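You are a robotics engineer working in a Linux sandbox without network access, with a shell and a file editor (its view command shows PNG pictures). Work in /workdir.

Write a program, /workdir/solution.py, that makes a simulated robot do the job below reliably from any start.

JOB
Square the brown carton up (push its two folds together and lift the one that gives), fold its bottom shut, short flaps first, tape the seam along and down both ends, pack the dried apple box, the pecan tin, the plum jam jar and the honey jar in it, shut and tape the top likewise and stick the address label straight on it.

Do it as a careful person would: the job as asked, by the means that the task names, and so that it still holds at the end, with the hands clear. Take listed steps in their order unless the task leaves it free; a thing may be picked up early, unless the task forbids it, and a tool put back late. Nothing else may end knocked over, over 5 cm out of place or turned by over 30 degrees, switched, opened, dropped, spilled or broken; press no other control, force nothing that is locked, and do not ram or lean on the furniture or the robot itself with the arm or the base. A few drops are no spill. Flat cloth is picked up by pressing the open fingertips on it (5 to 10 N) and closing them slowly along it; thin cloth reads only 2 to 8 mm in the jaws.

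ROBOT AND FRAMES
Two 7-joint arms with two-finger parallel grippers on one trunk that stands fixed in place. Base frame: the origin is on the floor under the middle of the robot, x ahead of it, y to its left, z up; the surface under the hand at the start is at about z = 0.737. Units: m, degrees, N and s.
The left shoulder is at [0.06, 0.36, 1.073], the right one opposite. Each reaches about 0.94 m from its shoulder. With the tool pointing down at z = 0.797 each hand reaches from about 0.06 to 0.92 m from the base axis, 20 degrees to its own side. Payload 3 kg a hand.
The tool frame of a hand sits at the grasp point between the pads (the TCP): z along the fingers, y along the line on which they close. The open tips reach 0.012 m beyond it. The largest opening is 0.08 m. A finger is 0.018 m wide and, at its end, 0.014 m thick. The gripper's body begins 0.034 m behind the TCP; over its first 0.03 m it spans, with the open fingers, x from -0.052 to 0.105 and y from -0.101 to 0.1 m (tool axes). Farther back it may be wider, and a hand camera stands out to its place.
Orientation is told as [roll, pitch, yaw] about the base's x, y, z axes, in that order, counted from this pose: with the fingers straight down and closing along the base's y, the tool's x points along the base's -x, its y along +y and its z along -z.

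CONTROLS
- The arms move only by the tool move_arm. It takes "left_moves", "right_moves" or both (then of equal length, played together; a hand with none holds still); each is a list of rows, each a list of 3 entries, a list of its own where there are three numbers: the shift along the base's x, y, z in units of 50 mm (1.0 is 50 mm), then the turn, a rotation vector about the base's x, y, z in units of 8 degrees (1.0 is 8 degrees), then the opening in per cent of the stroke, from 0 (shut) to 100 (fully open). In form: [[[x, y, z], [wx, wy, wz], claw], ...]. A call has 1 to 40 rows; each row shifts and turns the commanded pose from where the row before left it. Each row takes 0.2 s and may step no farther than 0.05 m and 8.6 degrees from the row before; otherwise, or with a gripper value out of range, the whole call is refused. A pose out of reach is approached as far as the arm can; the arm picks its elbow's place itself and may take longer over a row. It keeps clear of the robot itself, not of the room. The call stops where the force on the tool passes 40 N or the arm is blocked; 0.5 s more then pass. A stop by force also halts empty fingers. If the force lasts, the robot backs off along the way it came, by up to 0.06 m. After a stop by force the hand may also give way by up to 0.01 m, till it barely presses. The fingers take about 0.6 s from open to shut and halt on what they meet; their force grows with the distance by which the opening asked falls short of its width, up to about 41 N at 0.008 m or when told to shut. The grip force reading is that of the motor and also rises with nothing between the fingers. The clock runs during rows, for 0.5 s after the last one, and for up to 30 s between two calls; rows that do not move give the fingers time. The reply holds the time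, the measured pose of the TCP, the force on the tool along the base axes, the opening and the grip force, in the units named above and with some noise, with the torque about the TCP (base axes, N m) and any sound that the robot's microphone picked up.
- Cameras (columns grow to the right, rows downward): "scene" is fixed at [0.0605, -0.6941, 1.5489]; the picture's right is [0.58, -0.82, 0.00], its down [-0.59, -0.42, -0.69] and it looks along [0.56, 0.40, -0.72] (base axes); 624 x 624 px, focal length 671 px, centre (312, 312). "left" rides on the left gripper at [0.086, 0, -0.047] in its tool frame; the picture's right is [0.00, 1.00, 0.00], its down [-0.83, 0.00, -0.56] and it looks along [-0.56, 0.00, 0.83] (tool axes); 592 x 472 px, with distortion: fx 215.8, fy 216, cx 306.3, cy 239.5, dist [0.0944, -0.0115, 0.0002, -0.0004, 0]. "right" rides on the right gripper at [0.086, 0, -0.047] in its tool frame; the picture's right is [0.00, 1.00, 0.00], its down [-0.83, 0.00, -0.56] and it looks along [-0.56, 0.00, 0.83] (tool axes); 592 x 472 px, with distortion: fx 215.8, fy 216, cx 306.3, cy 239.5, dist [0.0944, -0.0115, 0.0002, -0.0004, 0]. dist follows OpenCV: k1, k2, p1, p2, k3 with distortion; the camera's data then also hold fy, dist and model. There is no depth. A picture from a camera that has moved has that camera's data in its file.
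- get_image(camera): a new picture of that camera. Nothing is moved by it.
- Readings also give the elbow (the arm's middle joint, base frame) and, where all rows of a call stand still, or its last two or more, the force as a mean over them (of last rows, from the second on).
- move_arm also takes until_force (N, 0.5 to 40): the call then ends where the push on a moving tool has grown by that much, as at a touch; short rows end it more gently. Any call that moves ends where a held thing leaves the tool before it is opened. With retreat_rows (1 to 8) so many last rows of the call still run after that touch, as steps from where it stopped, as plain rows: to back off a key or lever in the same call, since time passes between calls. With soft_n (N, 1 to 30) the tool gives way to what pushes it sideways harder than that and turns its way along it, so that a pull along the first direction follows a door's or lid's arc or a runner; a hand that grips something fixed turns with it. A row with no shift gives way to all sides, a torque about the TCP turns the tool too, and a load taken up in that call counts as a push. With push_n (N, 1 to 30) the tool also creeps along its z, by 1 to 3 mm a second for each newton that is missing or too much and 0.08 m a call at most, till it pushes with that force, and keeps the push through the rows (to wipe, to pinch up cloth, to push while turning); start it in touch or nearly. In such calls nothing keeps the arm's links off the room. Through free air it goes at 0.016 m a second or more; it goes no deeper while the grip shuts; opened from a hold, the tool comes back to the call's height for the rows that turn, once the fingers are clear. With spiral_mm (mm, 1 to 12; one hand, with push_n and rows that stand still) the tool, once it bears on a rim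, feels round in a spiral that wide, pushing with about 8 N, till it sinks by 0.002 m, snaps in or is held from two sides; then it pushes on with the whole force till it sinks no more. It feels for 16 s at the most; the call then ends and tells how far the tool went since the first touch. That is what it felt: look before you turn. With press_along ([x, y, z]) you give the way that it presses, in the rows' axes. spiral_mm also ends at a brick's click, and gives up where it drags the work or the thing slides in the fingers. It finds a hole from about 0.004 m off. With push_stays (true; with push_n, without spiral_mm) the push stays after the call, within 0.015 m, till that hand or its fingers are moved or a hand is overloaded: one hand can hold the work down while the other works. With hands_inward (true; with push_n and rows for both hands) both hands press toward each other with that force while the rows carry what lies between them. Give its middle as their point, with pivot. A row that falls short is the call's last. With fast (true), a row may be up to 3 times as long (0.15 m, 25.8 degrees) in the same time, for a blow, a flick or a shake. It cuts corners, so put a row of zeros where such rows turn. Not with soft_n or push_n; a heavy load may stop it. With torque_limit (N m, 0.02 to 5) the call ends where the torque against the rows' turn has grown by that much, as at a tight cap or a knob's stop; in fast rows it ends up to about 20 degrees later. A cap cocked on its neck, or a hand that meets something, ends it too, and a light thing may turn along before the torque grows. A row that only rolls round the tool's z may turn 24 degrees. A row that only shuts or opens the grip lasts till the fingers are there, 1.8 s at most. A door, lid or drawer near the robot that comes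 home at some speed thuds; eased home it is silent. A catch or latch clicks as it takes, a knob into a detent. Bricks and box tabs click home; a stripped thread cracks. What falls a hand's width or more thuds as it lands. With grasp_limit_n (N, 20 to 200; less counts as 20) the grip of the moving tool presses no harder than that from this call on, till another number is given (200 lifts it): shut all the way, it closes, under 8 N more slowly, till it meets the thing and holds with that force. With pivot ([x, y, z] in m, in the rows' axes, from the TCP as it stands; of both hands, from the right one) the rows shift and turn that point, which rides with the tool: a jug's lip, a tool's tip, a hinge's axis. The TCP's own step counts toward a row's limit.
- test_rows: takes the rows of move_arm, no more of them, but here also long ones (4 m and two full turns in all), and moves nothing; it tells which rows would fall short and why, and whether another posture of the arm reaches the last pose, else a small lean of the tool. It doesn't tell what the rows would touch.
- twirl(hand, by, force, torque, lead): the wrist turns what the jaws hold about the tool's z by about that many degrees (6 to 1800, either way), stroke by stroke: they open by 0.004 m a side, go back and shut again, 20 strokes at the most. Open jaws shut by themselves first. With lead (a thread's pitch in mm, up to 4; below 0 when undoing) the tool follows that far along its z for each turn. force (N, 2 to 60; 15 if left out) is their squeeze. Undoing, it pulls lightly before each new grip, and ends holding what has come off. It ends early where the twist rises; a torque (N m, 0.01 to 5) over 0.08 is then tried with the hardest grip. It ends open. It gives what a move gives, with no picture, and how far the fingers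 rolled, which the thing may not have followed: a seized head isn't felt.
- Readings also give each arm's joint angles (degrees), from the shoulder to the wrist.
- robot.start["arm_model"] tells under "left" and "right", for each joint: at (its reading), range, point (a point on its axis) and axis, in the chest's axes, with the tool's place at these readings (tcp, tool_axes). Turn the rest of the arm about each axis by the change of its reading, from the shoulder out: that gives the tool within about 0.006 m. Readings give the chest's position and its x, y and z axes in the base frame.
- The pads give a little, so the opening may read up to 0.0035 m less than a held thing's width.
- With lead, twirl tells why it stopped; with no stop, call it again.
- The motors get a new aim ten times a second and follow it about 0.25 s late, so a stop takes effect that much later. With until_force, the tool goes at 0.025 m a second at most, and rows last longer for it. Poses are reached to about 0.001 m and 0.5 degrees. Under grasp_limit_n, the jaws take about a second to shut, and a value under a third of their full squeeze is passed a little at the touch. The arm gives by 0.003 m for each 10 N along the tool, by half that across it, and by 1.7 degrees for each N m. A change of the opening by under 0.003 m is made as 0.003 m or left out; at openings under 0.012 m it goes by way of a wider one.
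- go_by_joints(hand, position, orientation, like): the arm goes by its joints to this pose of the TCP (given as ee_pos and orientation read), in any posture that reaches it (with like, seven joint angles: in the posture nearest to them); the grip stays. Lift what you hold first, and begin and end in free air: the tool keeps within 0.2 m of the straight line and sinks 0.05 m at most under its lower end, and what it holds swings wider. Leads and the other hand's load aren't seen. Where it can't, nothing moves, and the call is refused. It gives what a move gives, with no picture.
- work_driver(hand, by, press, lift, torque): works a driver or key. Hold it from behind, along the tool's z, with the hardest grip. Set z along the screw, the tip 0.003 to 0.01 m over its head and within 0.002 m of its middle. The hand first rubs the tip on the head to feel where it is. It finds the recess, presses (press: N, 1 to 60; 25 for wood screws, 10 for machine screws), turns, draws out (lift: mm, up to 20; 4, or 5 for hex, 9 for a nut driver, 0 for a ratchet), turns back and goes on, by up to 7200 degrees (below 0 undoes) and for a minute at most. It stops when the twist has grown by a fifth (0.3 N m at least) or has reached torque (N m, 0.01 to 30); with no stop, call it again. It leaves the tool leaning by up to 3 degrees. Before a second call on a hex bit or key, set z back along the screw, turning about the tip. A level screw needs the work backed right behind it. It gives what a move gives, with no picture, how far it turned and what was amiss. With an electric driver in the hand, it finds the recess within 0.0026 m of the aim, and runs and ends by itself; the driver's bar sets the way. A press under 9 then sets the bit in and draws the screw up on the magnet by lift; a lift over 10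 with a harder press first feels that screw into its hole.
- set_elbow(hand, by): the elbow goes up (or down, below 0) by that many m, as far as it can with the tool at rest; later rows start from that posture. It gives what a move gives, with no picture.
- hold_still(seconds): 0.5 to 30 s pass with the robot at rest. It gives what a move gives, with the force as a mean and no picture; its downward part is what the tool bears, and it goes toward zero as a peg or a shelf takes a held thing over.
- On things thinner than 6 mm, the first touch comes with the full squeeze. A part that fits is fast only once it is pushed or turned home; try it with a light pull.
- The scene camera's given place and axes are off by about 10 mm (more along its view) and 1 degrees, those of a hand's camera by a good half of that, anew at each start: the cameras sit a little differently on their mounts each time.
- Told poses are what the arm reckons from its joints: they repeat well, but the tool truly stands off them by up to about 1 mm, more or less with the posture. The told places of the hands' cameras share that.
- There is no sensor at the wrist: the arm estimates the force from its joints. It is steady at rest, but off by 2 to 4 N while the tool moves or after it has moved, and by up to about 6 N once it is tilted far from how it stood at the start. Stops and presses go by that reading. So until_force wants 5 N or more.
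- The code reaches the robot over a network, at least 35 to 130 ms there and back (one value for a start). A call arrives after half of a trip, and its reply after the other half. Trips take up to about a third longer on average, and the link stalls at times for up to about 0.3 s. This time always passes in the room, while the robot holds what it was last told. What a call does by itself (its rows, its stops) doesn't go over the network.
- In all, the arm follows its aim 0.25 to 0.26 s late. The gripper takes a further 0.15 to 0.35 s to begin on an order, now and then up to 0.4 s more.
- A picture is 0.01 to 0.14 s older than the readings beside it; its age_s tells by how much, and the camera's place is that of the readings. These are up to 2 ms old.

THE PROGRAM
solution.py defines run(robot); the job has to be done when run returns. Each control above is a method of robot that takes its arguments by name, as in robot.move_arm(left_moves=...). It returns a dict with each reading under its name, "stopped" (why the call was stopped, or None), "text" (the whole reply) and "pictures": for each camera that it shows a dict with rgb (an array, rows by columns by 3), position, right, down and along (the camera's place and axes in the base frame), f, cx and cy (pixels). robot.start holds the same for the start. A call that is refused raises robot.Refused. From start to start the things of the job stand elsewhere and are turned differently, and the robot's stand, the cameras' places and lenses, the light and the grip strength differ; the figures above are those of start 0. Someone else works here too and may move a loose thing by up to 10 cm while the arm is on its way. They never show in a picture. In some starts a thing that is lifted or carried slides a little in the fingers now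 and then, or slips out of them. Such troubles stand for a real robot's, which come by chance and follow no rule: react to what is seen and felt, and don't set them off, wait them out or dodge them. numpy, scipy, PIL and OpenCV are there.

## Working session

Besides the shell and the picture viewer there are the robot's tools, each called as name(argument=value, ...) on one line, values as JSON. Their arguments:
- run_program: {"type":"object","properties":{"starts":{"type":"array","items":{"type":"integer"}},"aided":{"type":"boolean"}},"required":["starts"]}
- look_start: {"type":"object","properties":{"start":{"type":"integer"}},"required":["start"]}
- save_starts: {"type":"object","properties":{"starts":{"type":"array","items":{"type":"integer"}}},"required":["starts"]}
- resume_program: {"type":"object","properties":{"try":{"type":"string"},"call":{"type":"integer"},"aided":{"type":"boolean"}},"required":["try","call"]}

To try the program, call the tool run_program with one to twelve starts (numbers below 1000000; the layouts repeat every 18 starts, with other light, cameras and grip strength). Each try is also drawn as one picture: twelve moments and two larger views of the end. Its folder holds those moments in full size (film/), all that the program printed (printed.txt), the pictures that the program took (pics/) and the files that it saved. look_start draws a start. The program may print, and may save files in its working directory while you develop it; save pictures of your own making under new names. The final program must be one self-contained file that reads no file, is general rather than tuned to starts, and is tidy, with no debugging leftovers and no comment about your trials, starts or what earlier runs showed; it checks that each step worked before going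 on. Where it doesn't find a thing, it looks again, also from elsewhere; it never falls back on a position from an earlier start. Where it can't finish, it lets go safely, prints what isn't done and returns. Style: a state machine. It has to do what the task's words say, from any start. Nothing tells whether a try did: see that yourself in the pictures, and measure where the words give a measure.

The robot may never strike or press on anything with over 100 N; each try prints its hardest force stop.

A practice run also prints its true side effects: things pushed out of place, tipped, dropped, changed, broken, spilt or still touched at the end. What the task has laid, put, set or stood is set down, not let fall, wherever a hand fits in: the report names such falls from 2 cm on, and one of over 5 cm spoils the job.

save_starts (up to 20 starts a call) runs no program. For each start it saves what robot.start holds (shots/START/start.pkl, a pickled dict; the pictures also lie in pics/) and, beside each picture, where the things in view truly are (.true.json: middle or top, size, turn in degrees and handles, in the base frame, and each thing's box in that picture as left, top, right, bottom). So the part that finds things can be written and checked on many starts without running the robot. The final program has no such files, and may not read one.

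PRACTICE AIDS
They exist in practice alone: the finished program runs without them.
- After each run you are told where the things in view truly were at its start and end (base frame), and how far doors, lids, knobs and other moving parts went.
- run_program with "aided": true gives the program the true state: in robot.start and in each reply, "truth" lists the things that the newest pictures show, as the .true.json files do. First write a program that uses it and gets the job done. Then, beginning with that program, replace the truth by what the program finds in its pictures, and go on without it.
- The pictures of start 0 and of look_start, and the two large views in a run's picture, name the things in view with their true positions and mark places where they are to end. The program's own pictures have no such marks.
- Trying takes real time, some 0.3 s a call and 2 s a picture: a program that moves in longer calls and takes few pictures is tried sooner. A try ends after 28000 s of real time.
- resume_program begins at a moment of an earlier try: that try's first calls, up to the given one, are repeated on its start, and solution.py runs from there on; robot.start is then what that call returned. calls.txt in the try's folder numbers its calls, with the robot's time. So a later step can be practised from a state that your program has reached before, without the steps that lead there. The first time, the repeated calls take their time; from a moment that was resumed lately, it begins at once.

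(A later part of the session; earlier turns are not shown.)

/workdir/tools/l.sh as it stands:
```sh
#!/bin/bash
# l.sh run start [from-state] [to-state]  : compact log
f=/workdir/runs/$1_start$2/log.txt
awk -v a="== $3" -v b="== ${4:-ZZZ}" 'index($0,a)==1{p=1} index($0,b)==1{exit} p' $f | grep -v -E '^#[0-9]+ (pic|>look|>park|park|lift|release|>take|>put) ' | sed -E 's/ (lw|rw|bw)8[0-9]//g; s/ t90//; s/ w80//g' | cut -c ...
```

```bash
cd /workdir && sed -n 345,689p src/i_job.py
```

```text
                         "fold_bottom_long", "tape_bottom", "flip")

    # ---- taping

    def tape(self, top, model, before, again, after):
        """Tape a seam unless it is taped; returns the state that follows."""
        flaps = min(self.see_carton(model, [(53, 53), (90, 90), (0, 0)], (6, 6)))
        if flaps < 35:
            return before
        taped, lost = flaps > 75 and self.tape_is_on(top), not self.room.things[GUN].trust
        gun = self.locate(GUN)
        if taped and not lost and norm((gun.pose - self.gun_place.pose)[:2]) + abs(wrap(gun.yaw - self.gun_place.yaw)) / 600 < 0.025:
            return after
        self.take(GUN, "right", lambda found: GUN_GRASP)
        moved_by_others = norm(self.held["right"][1].origin - gun.origin) > 0.03 and not lost
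        if moved_by_others:
            self.gun_place = self.held["right"][1]
        if not taped:
            self.approach(right=gun_pose(0.155, top + 0.1, 97))
            grasp = self.see_held_gun()
            try:
                self.lay_tape(top, grasp)
            finally:
                self.withdraw_gun(top)
            self.note_carton(model(90, 90), self.carton.pose)
            self.park("left")
        self.put("right", self.gun_place.pose)
        return again

    def see_held_gun(self):
        """The grasp as the left camera shows it: the gun may have slid or pivoted between the pads."""
        place, axes = self.arms.pose("right")
        _, found, _ = self.held["right"]

        def grasp(x):
            return GUN_GRASP[0] + vec(x[0], 0, x[1]), rot(Y, x[2]) @ GUN_GRASP[1]

        views = [self.look(place - 0.13 * axes[:, 0], 0.3, left=(self.carton.yaw - yaw, 70))[0] for yaw in (90, 50)]
        best, edges = fit(views, lambda x: [in_tool(part, grasp(x)) @ axes.T + place for part in found.shape.solid],
                          np.zeros(3), (0.01, 0.003, 2), "orange red", "not orange red", (20, 10, 5, 3))
        log('   held gun', best * (1000, 1000, 1), '%.2f' % edges, 'true', held_truth(place, axes))  #DEV
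        self.held["right"] = GUN, found, grasp(best)
        if edges < 0.25 or norm(best / (0.02, 0.01, 6)) > 1:
            raise Trouble("the tape gun has slid in the fingers")
        return self.held["right"][2]

    def lay_tape(self, top, grasp):
        """Up the far end, along the seam and down the near end, then tilt the gun to cut."""
        arms, carton, end = self.arms, self.carton, HALF_LENGTH

        def roll(stages, step):
            self.go(right=[rolling(x, top + z, facing, slope, grasp) for x, z, facing, slope in stages],
                    step=step, touching=True)
            log('      roller', self.roller() * 1000 - Z * top * 1000, rotvec(arms.pose("right")[1] @ arms.aim["right"][1].T) * 10)  #DEV
            if arms.opening("right") > 0.026:
                raise Trouble("the tape gun has caught on the carton")

        def hold(pose_of, force):
            self.approach(left=pose_of(top, 0.07), claw=100)
            self.go(left=[pose_of(top, 0)], step=0.01)
            arms.press("left", force)

        def meet_wall(expected, z, facing, slope):
            """Close in on an end until the wrist gives; returns where its wall is."""
            free = arms.pose("right")[1]
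            for x in expected + cos(facing) * np.arange(0.009, -0.012, -0.0025):
                roll([(x, z, facing, slope)], 0.004)
                if abs(rotvec(arms.pose("right")[1] @ free.T) @ carton.axes[:, 1]) > 0.55:
                    return self.roller()[0] - cos(facing) * (ROLLER_RADIUS + 0.0012)
            raise Trouble("the roller did not meet the carton's end")

        hold(seam_hold, 25)
        self.go(right=[gun_pose(0.147, top + z, 97, grasp) for z in (0.02, -0.046)], step=0.02)
        roll([(end + 0.018, -0.046, 0, 97)], 0.004)
        far = meet_wall(end, -0.046, 0, 97)
        near = far - 2 * end + 0.002
        roll([(far, 0, 0, 97)], 0.01)
        roll([(far, 0, 20, 88), (far, 0.001, 50, 78), (far, 0.003, 70, 75), (far - 0.005, 0.005, 90, 75)], 0.012)
        if not self.go(right=[gun_pose(far - 0.005, top, 75, grasp)], step=0.001, until_force=7):
            raise Trouble("the roller did not meet the flaps")
        higher = self.roller()[2] + 0.001 - ROLLER_RADIUS - top
        log('   far %.1f higher %.1f' % (far * 1000, higher * 1000))  #DEV
        grasp[0][0] -= 0.7 * higher
        roll([(0.11, 0, 90, 75), (0.08, 0, 90, 85), (0.05, 0, 90, 95), (0.02, 0, 90, 100)], 0.008)
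        self.go(left=[seam_hold(top, 0.035)], step=0.02)
        self.go(left=[(vec(-0.05, 0.15, top + 0.07), seam_hold(top, 0)[1])])
        hold(edge_hold, 20)
        roll([(x, 0, 90, slope) for x, slope in np.linspace((0.02, 100), (-0.1, 40), 11)], 0.025)
        roll([(near + 0.004, 0, 90, 40), (near - 0.005, 0.005, 120, 40), (near - 0.011, 0.002, 150, 38),
              (near - 0.013, -0.012, 180, 35)], 0.008)
        near = meet_wall(near, -0.012, 180, 35)
        log('   near %.1f' % (near * 1000))  #DEV
        roll([(near, -0.043, 180, 33)], 0.008)
        arms.heard = ""
        for slope in range(39, 58, 3):
            roll([(near, -0.043, 180, slope)], 0.02)
            if "snap" in arms.heard:
                break

    def roller(self):
        """Where the held gun's roller is, in the carton's frame."""
        place, axes = self.arms.pose("right")
        return self.carton.local(place + axes @ in_tool(ROLLER, self.held["right"][2]))

    def withdraw_gun(self, top):
        """Take the gun off the carton, and only then the hand that holds the carton down."""
        (x, _, z), grasp = self.roller(), self.held["right"][2]
        clear = np.clip(np.sign(x), -0.155, 0.148) if z < top + 0.005 else x
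        place, axes = self.arms.pose("right")
        self.arms.move({"right": [(place + self.carton.axes @ vec(np.clip(clear - x, -0.012, 0.02), 0, 0.004), axes)]}, 0.015)
        slopes = (55, 80) if x < 0 else (97, 97)
        self.go(right=[gun_pose(clear, max(z, top + rise), slope, grasp) for rise, slope in zip((0.02, 0.07), slopes)],
                step=0.015)
        self.lift("left", 0.08)

    def tape_is_on(self, top):
        """Whether tape stands out from the card on both flaps all along the seam, and down both ends."""
        carton, ends = self.carton, (-HALF_LENGTH, HALF_LENGTH)
        views = [self.look(carton.at(x, 0, top), 0.22, right=(carton.yaw + yaw, 35))[0] for x, yaw in zip(ends, (0, 170))]

        def contrast(view, points):
            beside = points + np.sign(points) * Y * 0.045
            hue = hues(cv2.blur(view.rgb, (3, 3)))
            on, off = (view.lookup(hue, view.project(carton.origin + p @ carton.axes.T)) for p in (points, beside))
            return np.linalg.norm(on - off, axis=1)

        seam = np.maximum(*(contrast(view, grid(span(0, 0.1, 0.02), (-0.011, 0.011), [top])) for view in views))
        tabs = [contrast(view, grid([x], (-0.008, 0.008), top - vec(0.022, 0.028, 0.034))) for view, x in zip(views, ends)]
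        log('   tape', np.sort(seam)[:4] * 100, [np.sort(t)[[0, 3]] * 100 for t in tabs])  #DEV
        return min(np.percentile(part, 15) for part in (seam, *tabs)) > 0.13

    def flip(self):
        """Turn the carton over, unless its dark inside shows already."""
        views = self.look_at_carton(BOTTOM_HINGE)
        self.see_carton(lambda: bottom_up(90, 90, 90), [()], (), views)
        top, = placed([grid(span(0, 0.1, 0.02), span(0, 0.06, 0.02), [BOTTOM_HINGE])], self.carton.pose, self.room.table)
        log('   dark', [view.lookup(view.mask("dark"), view.project(top)).mean() for view in views])  #DEV
        if np.mean([view.lookup(view.mask("dark"), view.project(top)) for view in views]) > 0.3:
            return "splay"
        self.make_room((self.closing.points, [self.carton.pose]))
        self.see_carton(lambda: bottom_up(90, 90, 90), [()], ())
        self.turn_in_clamp(flip_clamp, 180, 0.05, 60)
        self.note_carton(upright(*OPEN), self.carton.moved(FLIP_SHIFT).pose)
        return "flip"

    # ---- packing

    def see_top_flaps(self):
        """The angles of the top's right, left, far and near flap."""
        guesses = [(right, left, far, near) for far, near in ((0, 0), (0, 78), (78, 78)) for right, left in ((-52, 0), (0, 0))]
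        return self.see_carton(upright, guesses + [(-52, 53, 85, 85), (53, 53, 85, 85)], (8, 4, 4, 4))

    def splay(self):
        """Bend the right flap out of the hand's way while the left hand steadies the carton."""
        self.see_top_flaps()
        self.approach(left=flap_brace(0, 0.05), claw=40)
        self.go(left=[flap_brace(0)], step=0.02)
        self.arms.grip("left", 0, grasp_limit_n=200)
        self.go(left=[flap_brace(4)])
        self.approach(right=splay_push(7, 0.125, 12), claw=100)
        self.go(right=[splay_push(14, 0.06, 12), splay_push(0, 0.06, 12), splay_push(-15, 0.06, 12)], step=0.02)
        self.go(right=[splay_push(angle, 0.06) for angle in (-30, -45, -60, -75, -85)], step=0.02)
        self.arms.wait(6)
        self.go(right=[splay_push(angle, 0.06) for angle in (-60, -40, -25)] + [splay_push(-25, 0.14)], step=0.02)
        self.go(left=[flap_brace(0)])
        self.arms.grip("left", 40)
        self.go(left=[flap_brace(0, 0.06)])
        self.packing, self.reserved = True, self.reserved[:0]
        self.note_carton(upright(-52, 0, 0, 0), self.carton.pose)
        return "pack" if self.see_top_flaps()[0] < -35 else "splay"

    def pack(self):
        """Pack the next of the goods. One that has slipped into the carton is taken out again if it can be."""
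        name = GOODS[len(self.packed)]

        def choose(found):
            for grasp in self.grasps(name, found, "right", packing=True, room=0):
                return grasp
            raise Trouble(f"the right hand cannot take the {name} where it is")

        found = self.locate(name)
        if self.is_inside(found.origin) or not self.grasps(name, found, "right", packing=True):
            if self.shift_good(name, for_packing=True):
                return "pack"
            if self.is_inside(found.origin):
                return "check_packed"
            raise Trouble(f"no hand can take the {name}")
        self.see_top_flaps()
        self.park("left")
        grasp = self.take(name, "right", choose)
        if name in JAR_LEAN:
            self.pack_jar(1 if name == JAM else -1, JAR_LEAN[name], grasp[0][2])
        else:
            self.pack_box(-1 if name == APPLES else 1, grasp[0][2])
        return "check_packed"

    def check_packed(self):
        name = GOODS[len(self.packed)]
        found = self.match(name, self.look(self.carton.origin, 0.3, right=(self.carton.yaw - 90, 5)), self.carton.origin)
        if found.trust > 0.45 and self.is_inside(found.origin):
            self.room.things[name] = found
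            self.packed.append(name)
        self.packing = len(self.packed) < len(GOODS)
        return "pack" if self.packing else "fold_top_short"

    def lower_gently(self, pose):
        if self.go(right=[pose], step=0.005, until_force=15):
            self.go(right=[raised(pose, 0.2)], step=0.02)
            raise Trouble("something lies in the way in the carton")

    def pack_box(self, end, height):
        """Set the box down as near its end of the carton as the hand gets, then push it the rest."""
        along, lean, push_lean = (0.019, 0, 8) if end > 0 else (0.026, 12, 0)
        floor = height + 0.01
        self.approach(right=box_slot(end, along - 0.016, 0.245, lean))
        self.go(right=[box_slot(end, along - 0.016, floor + 0.05, lean)], step=0.03)
        self.lower_gently(box_slot(end, along - 0.016, floor + 0.015, lean))
        self.go(right=[box_slot(end, along, floor + z, lean) for z in (0.008, 0)], step=0.015)
        self.release("right", 85)
        behind = by_tips(*box_slot(end, along + TIP * sin(lean) - 0.045, 0.024, push_lean))
        self.go(right=[box_slot(end, along - 0.008, floor + 0.035, lean)], step=0.015)
        self.go(right=[raised(behind, height + 0.003)], claw=0)
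        self.arms.grip("right", 0)
        self.go(right=[behind, box_slot(end, 0.008, 0.036, push_lean / 3)], step=0.008)
        for claw in (50, 100):
            self.arms.grip("right", claw)
        self.go(right=[box_slot(end, 0.013, 0.036)])
        self.go(right=[box_slot(end, 0, 0.045), box_slot(end, 0, 0.23)], claw=90)

    def pack_jar(self, side, lean, height):
        self.approach(right=jar_slot(side, lean, 0.265))
        self.go(right=[jar_slot(side, lean, height + 0.065)], step=0.03)
        self.lower_gently(jar_slot(side, lean, height + 0.015))
        self.go(right=[jar_slot(side, lean, height + 0.005)], step=0.005)
        self.release("right", 85)
        self.go(right=[jar_slot(side, lean, 0.24)])

    # ---- the top

    def fold_top_short(self):
        for end in (-1, 1):
            self.see_top_flaps()
            self.park("left")
            self.approach(right=raised(short_push(end, -10, 0.085, 45), 0.06), claw=40)
            self.go(right=[short_push(end, -10, 0.085, 45)], step=0.03)
            for stage in ((10, 0.085, 45), (25, 0.085, 42), (40, 0.085, 40), (60, 0.07, 28), (75, 0.06, 10)):
                with contextlib.suppress(FellShort):
                    self.go(right=[short_push(end, *stage)], step=0.012)
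            for stage in ((90, 0.05), (110, 0.04), (128, 0.04)):
                self.go(right=[short_push(end, *stage)], step=0.012)
            self.arms.wait(6)
            self.go(right=[short_push(end, *stage) for stage in ((100, 0.04), (80, 0.04), (50, 0.06), (20, 0.14))],
                    step=0.02)
        return "fold_top_long"

    def fold_top_long(self):
        """The right hand holds the short flaps down until the left flap lies over them, then folds its own."""
        def push(hand, *stages):
            self.go(**{hand: [long_push(hand, TOP_HINGE, *stage) for stage in stages]}, step=0.012)

        if min(self.see_top_flaps()[2:]) < 55:
            return "fold_top_short"
        ready = long_push("left", TOP_HINGE, -25, 0.08, 88)
        self.reach_across(ready)
        self.approach(left=ready, claw=100)
        self.approach(right=short_hold(0.11), claw=100)
        self.go(right=[short_hold(0.04)])
        self.go(right=[short_hold(-0.004)], step=0.01)
        for angle, radius in ((0, 0.078), (15, 0.078), (30, 0.076), (42, 0.07)):
            push("left", (angle, radius, 88))
        place, axes = short_hold(0)
        self.go(right=[(place + vec(0, -0.01, 0.03), axes), (place + vec(0, -0.15, 0.13), axes)])
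        push("left", (60, 0.062, 75), (80, 0.055, 60), (90, 0.052))
        self.arms.press("left", 20)
        self.approach(right=raised(long_push("right", TOP_HINGE, -75, 0.105, 75), 0.06))
        push("right", (-75, 0.105, 75), (-65, 0.075, 75))
        for pair in ((-45, -30), (-15, 0), (15, 30), (45, 60), (75, 90)):
            push("right", *((a, min(0.072, 0.09 - a * 0.00045), min(75, 110 - a * 0.6)) for a in pair))
        self.set_long_flaps(TOP_HINGE, 0.05)
        self.note_carton(upright(53, 53, 80, 80), self.carton.pose)
        return "tape_top"

    def tape_top(self):
        return self.tape(TOP_HINGE + BOARD / 2, lambda right, left: upright(right, left, 85, 85),
                         "fold_top_long", "tape_top", "label")

    # ---- the label

    def label(self):
        feeder = self.room.things[LABEL]
        hand, camera = max(itertools.product(HANDS, (Y, -Y)), key=lambda way: min(
            self.fits(way[0], feeder(label_pinch(-0.04, 0.01, way[1]))[0], 50, LABEL),
            ease(way[0], *feeder(label_pinch(0, 0.03, way[1]))[0]),
            ease(way[0], *self.carton(label_lay(-0.02, 0.1, 50, way[1]))[0]), 0.03))
        views = [self.look(feeder.at(-0.02, 0, FEEDER_HEIGHT), 0.24, **{hand: (feeder.yaw + yaw, 30)})[0]
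                 for yaw in (35, -35)]
        feeder = self.locate(LABEL, views)

        def pinch(*stages, **options):
            self.arms.move({hand: feeder(*(label_pinch(*stage, camera) for stage in stages))}, **options)

        self.travel({hand: feeder(label_pinch(-0.04, 0.08, camera))[0]}, claw=50)
        pinch((-0.03, 0.01))
        pinch((0, 0.01), step=0.01)
        pinch((0.003, 0.017), claw=0, step=0.001, grasp_limit_n=20)
        self.arms.wait(0.5)
        pinch((0, 0.04), (-0.03, 0.07), step=0.01)
        pinch((-0.08, 0.16), step=0.02)
        self.arms.move({hand: blend(hand, self.arms.pose(hand), self.carton(label_lay(-0.014, 0.13, 55, camera))[0])}, 0.03)
        self.go(**{hand: [label_lay(0.061 - np.sqrt(0.109 ** 2 - height ** 2), height, lean, camera)
                          for height, lean in ((0.09, 53), (0.07, 50), (0.05, 46), (0.035, 44))]}, step=0.01)
        place, axes = label_lay(-0.046, 0.026, 42, camera)
        self.go(**{hand: [(place, axes)]}, step=0.004)
        up = axes[:, 1] * np.sign(axes[2, 1])
        self.go(**{hand: [(place + up * 0.006, axes)]}, claw=15, step=0.002, grasp_limit_n=200)
        self.go(**{hand: [(place + up * 0.02, axes)]}, claw=50, step=0.005)
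        self.go(**{hand: [(place + up * 0.02 - X * 0.035, axes)]}, step=0.004)
        self.go(**{hand: [(place + up * 0.02 + vec(-0.055, 0, 0.05), axes)]}, step=0.01)
        self.see_laid_label()
        return "press_label"

    def see_laid_label(self):
        middle = self.carton.at(0, 0.04, TOP_HINGE + BOARD / 2)
        places = grid(span(middle[0], 0.08, 0.01), span(middle[1], 0.08, 0.01), [0])
        for yaw in (0, 70, -70):
            found = LAID_LABEL.find(self.look(middle, 0.24, right=(self.carton.yaw + yaw, 15)), middle[2], places)
            log('   label', self.carton.local(found.origin) * 1000, '%.1f trust %.2f' % (found.yaw - self.carton.yaw, found.trust), true_pose(LABEL) is not None and (found.pose - true_pose(LABEL)) * (1000, 1000, 1))  #DEV
            if found.trust > SURE:
                return found
        raise Trouble("the label is not on the carton")

    def press_label(self):
        label = self.see_laid_label()
        for along in (0, 0.023, 0.046, -0.023, -0.046):
            pose, = label((vec(along, 0, TIP + 0.003), DOWN))
            self.travel({"right": raised(pose, 0.022)}, claw=35)
            self.arms.move({"right": [pose]}, 0.012)
            self.arms.press("right", 10)
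            self.lift("right", 0.03)
        self.see_laid_label()
        return "done"


def run(robot):
    Job(robot).run()
```

```bash
cd /workdir && W=200 tools/l.sh 072 1022 survey | head -50
```

```text
== survey @0 t0 real0
#1 >overview L 561,80,1127 F-2,-0,0 | R 560,-420,1127 F-1,-1,-1 lw2 c480,-347,735 y-83 t0  
    joints -18,-39,-5,150,-4,69,-21
   see leaflet 0.724,-0.380,-12.078 trust 0.74 shape0 err -0,4 -0.1 
   see tape gun 0.624,-0.694,359.125 trust 0.84 shape0 err 2,1 0.1 
   see address label 0.702,-0.039,-9.251 trust 0.94 shape0 err 1,2 -0.3 
   see dried apple box 0.461,0.091,66.975 trust 0.86 shape0 err -1,2 -0.0 
   see pecan tin 0.577,0.000,118.859 trust 0.92 shape0 err -0,2 0.9 
   see plum jam jar 0.489,-0.137,-0.297 trust 0.89 shape0 err 0,3 0.0 
   see honey jar 0.435,-0.053,0.215 trust 0.89 shape0 err 0,4 0.0 
    joints -12,-40,-11,150,-7,69,-18
#21 >feel_table R 660,-419,780 F0,-1,-0 w0 lw2   
#22 feel_table R 660,-420,760 F-1,-1,2 w0 lw2   
#23 feel_table R 660,-421,746 F1,-1,2 w0 e11 lw2  !! stopped in row 14 (right hand): the force on the tool changed by as much as was asked; the commanded pose now lies on the row's line, as far along 
#24 feel_table R 660,-421,746 F-2,-1,8 w0 lw2   
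#25 feel_table R 660,-421,746 F-3,-1,10 w0 e3 lw2   
   table seen 3.9 felt 0.1
   see leaflet 0.724,-0.379,-11.951 trust 0.72 shape0 err -0,5 0.0 
   see tape gun 0.624,-0.694,359.125 trust 0.86 shape0 err 2,1 0.1 
   see address label 0.701,-0.040,-8.976 trust 0.82 shape0 err 0,1 0.0 
   see dried apple box 0.460,0.091,67.033 trust 0.85 shape0 err -2,2 0.0 
   see pecan tin 0.576,-0.000,119.077 trust 0.89 shape0 err -1,2 1.1 
   see plum jam jar 0.488,-0.137,-0.136 trust 0.89 shape0 err -1,3 0.0 
   see honey jar 0.434,-0.054,-0.160 trust 0.88 shape0 err -1,3 0.0 
== lay_out @26 t51 real54
   see carton 0.490,-0.430,-82.974 [] trust 0.74 err 0,2 yaw 0.0 | lw2
   see dried apple box 0.461,0.091,66.415 trust 0.88 shape0 err -1,2 -0.6 
   see pecan tin 0.577,0.000,118.119 trust 0.89 shape0 err -0,2 0.1 
   see plum jam jar 0.488,-0.137,-0.503 trust 0.93 shape0 err -1,3 0.0 
   see honey jar 0.433,-0.054,-0.308 trust 1.00 shape0 err -2,3 0.0 
   see plum jam jar 0.487,-0.135,-2.620 trust 0.77 shape0 err -2,5 0.0 
#36 take L 487,-135,780 F-1,0,2 w64 lw2 c480,-347,735 y-83 t0  
#37 take L 487,-135,780 F-0,-0,3 w50 lw2 c480,-347,735 y-83 t0  
#38 take L 486,-135,810 F-1,1,-1 w50 lw2 c480,-347,735 y-83 t0  
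#40 put L 360,120,780 F-0,3,1 w50 lw2 c480,-347,735 y-83 t0  
#42 put L 360,120,850 F-2,2,2 w70  c480,-347,735 y-83 t0  
   see dried apple box 0.461,0.091,66.945 trust 0.95 shape0 err -1,2 -0.1 
   see pecan tin 0.577,-0.000,117.986 trust 0.92 shape0 err 0,2 -0.0 
   see plum jam jar 0.496,-0.548,0.005 trust 0.28 shape0 err 51,-421 0.0 
   see plum jam jar 0.358,0.131,0.215 trust 0.27 shape2 err -87,258 0.0 
   see plum jam jar 0.585,-0.018,16.796 trust 0.32 shape1 err 140,109 0.0 
   see plum jam jar 0.638,-0.721,110.331 trust 0.57 shape1 err 193,-594 0.0 
   see plum jam jar 0.743,0.011,4.284 trust 0.27 shape1 err 298,138 0.0 
   see plum jam jar 0.968,-0.369,0.791 trust 0.24 shape1 err 523,-242 0.0 
   see plum jam jar 0.861,-0.208,-3.253 trust 0.30 shape1 err 416,-81 0.0 
   see plum jam jar 0.585,-0.016,25.328 trust 0.35 shape1 err 140,111 0.0 
TROUBLE lay_out the plum jam jar is nowhere to be seen
== lay_out @63 t131 real142
   see carton 0.490,-0.430,-82.918 [] trust 0.73 err 0,2 yaw 0.1 | lw2
   see dried apple box 0.461,0.091,66.900 trust 0.94 shape0 err -1,2 -0.1 
```

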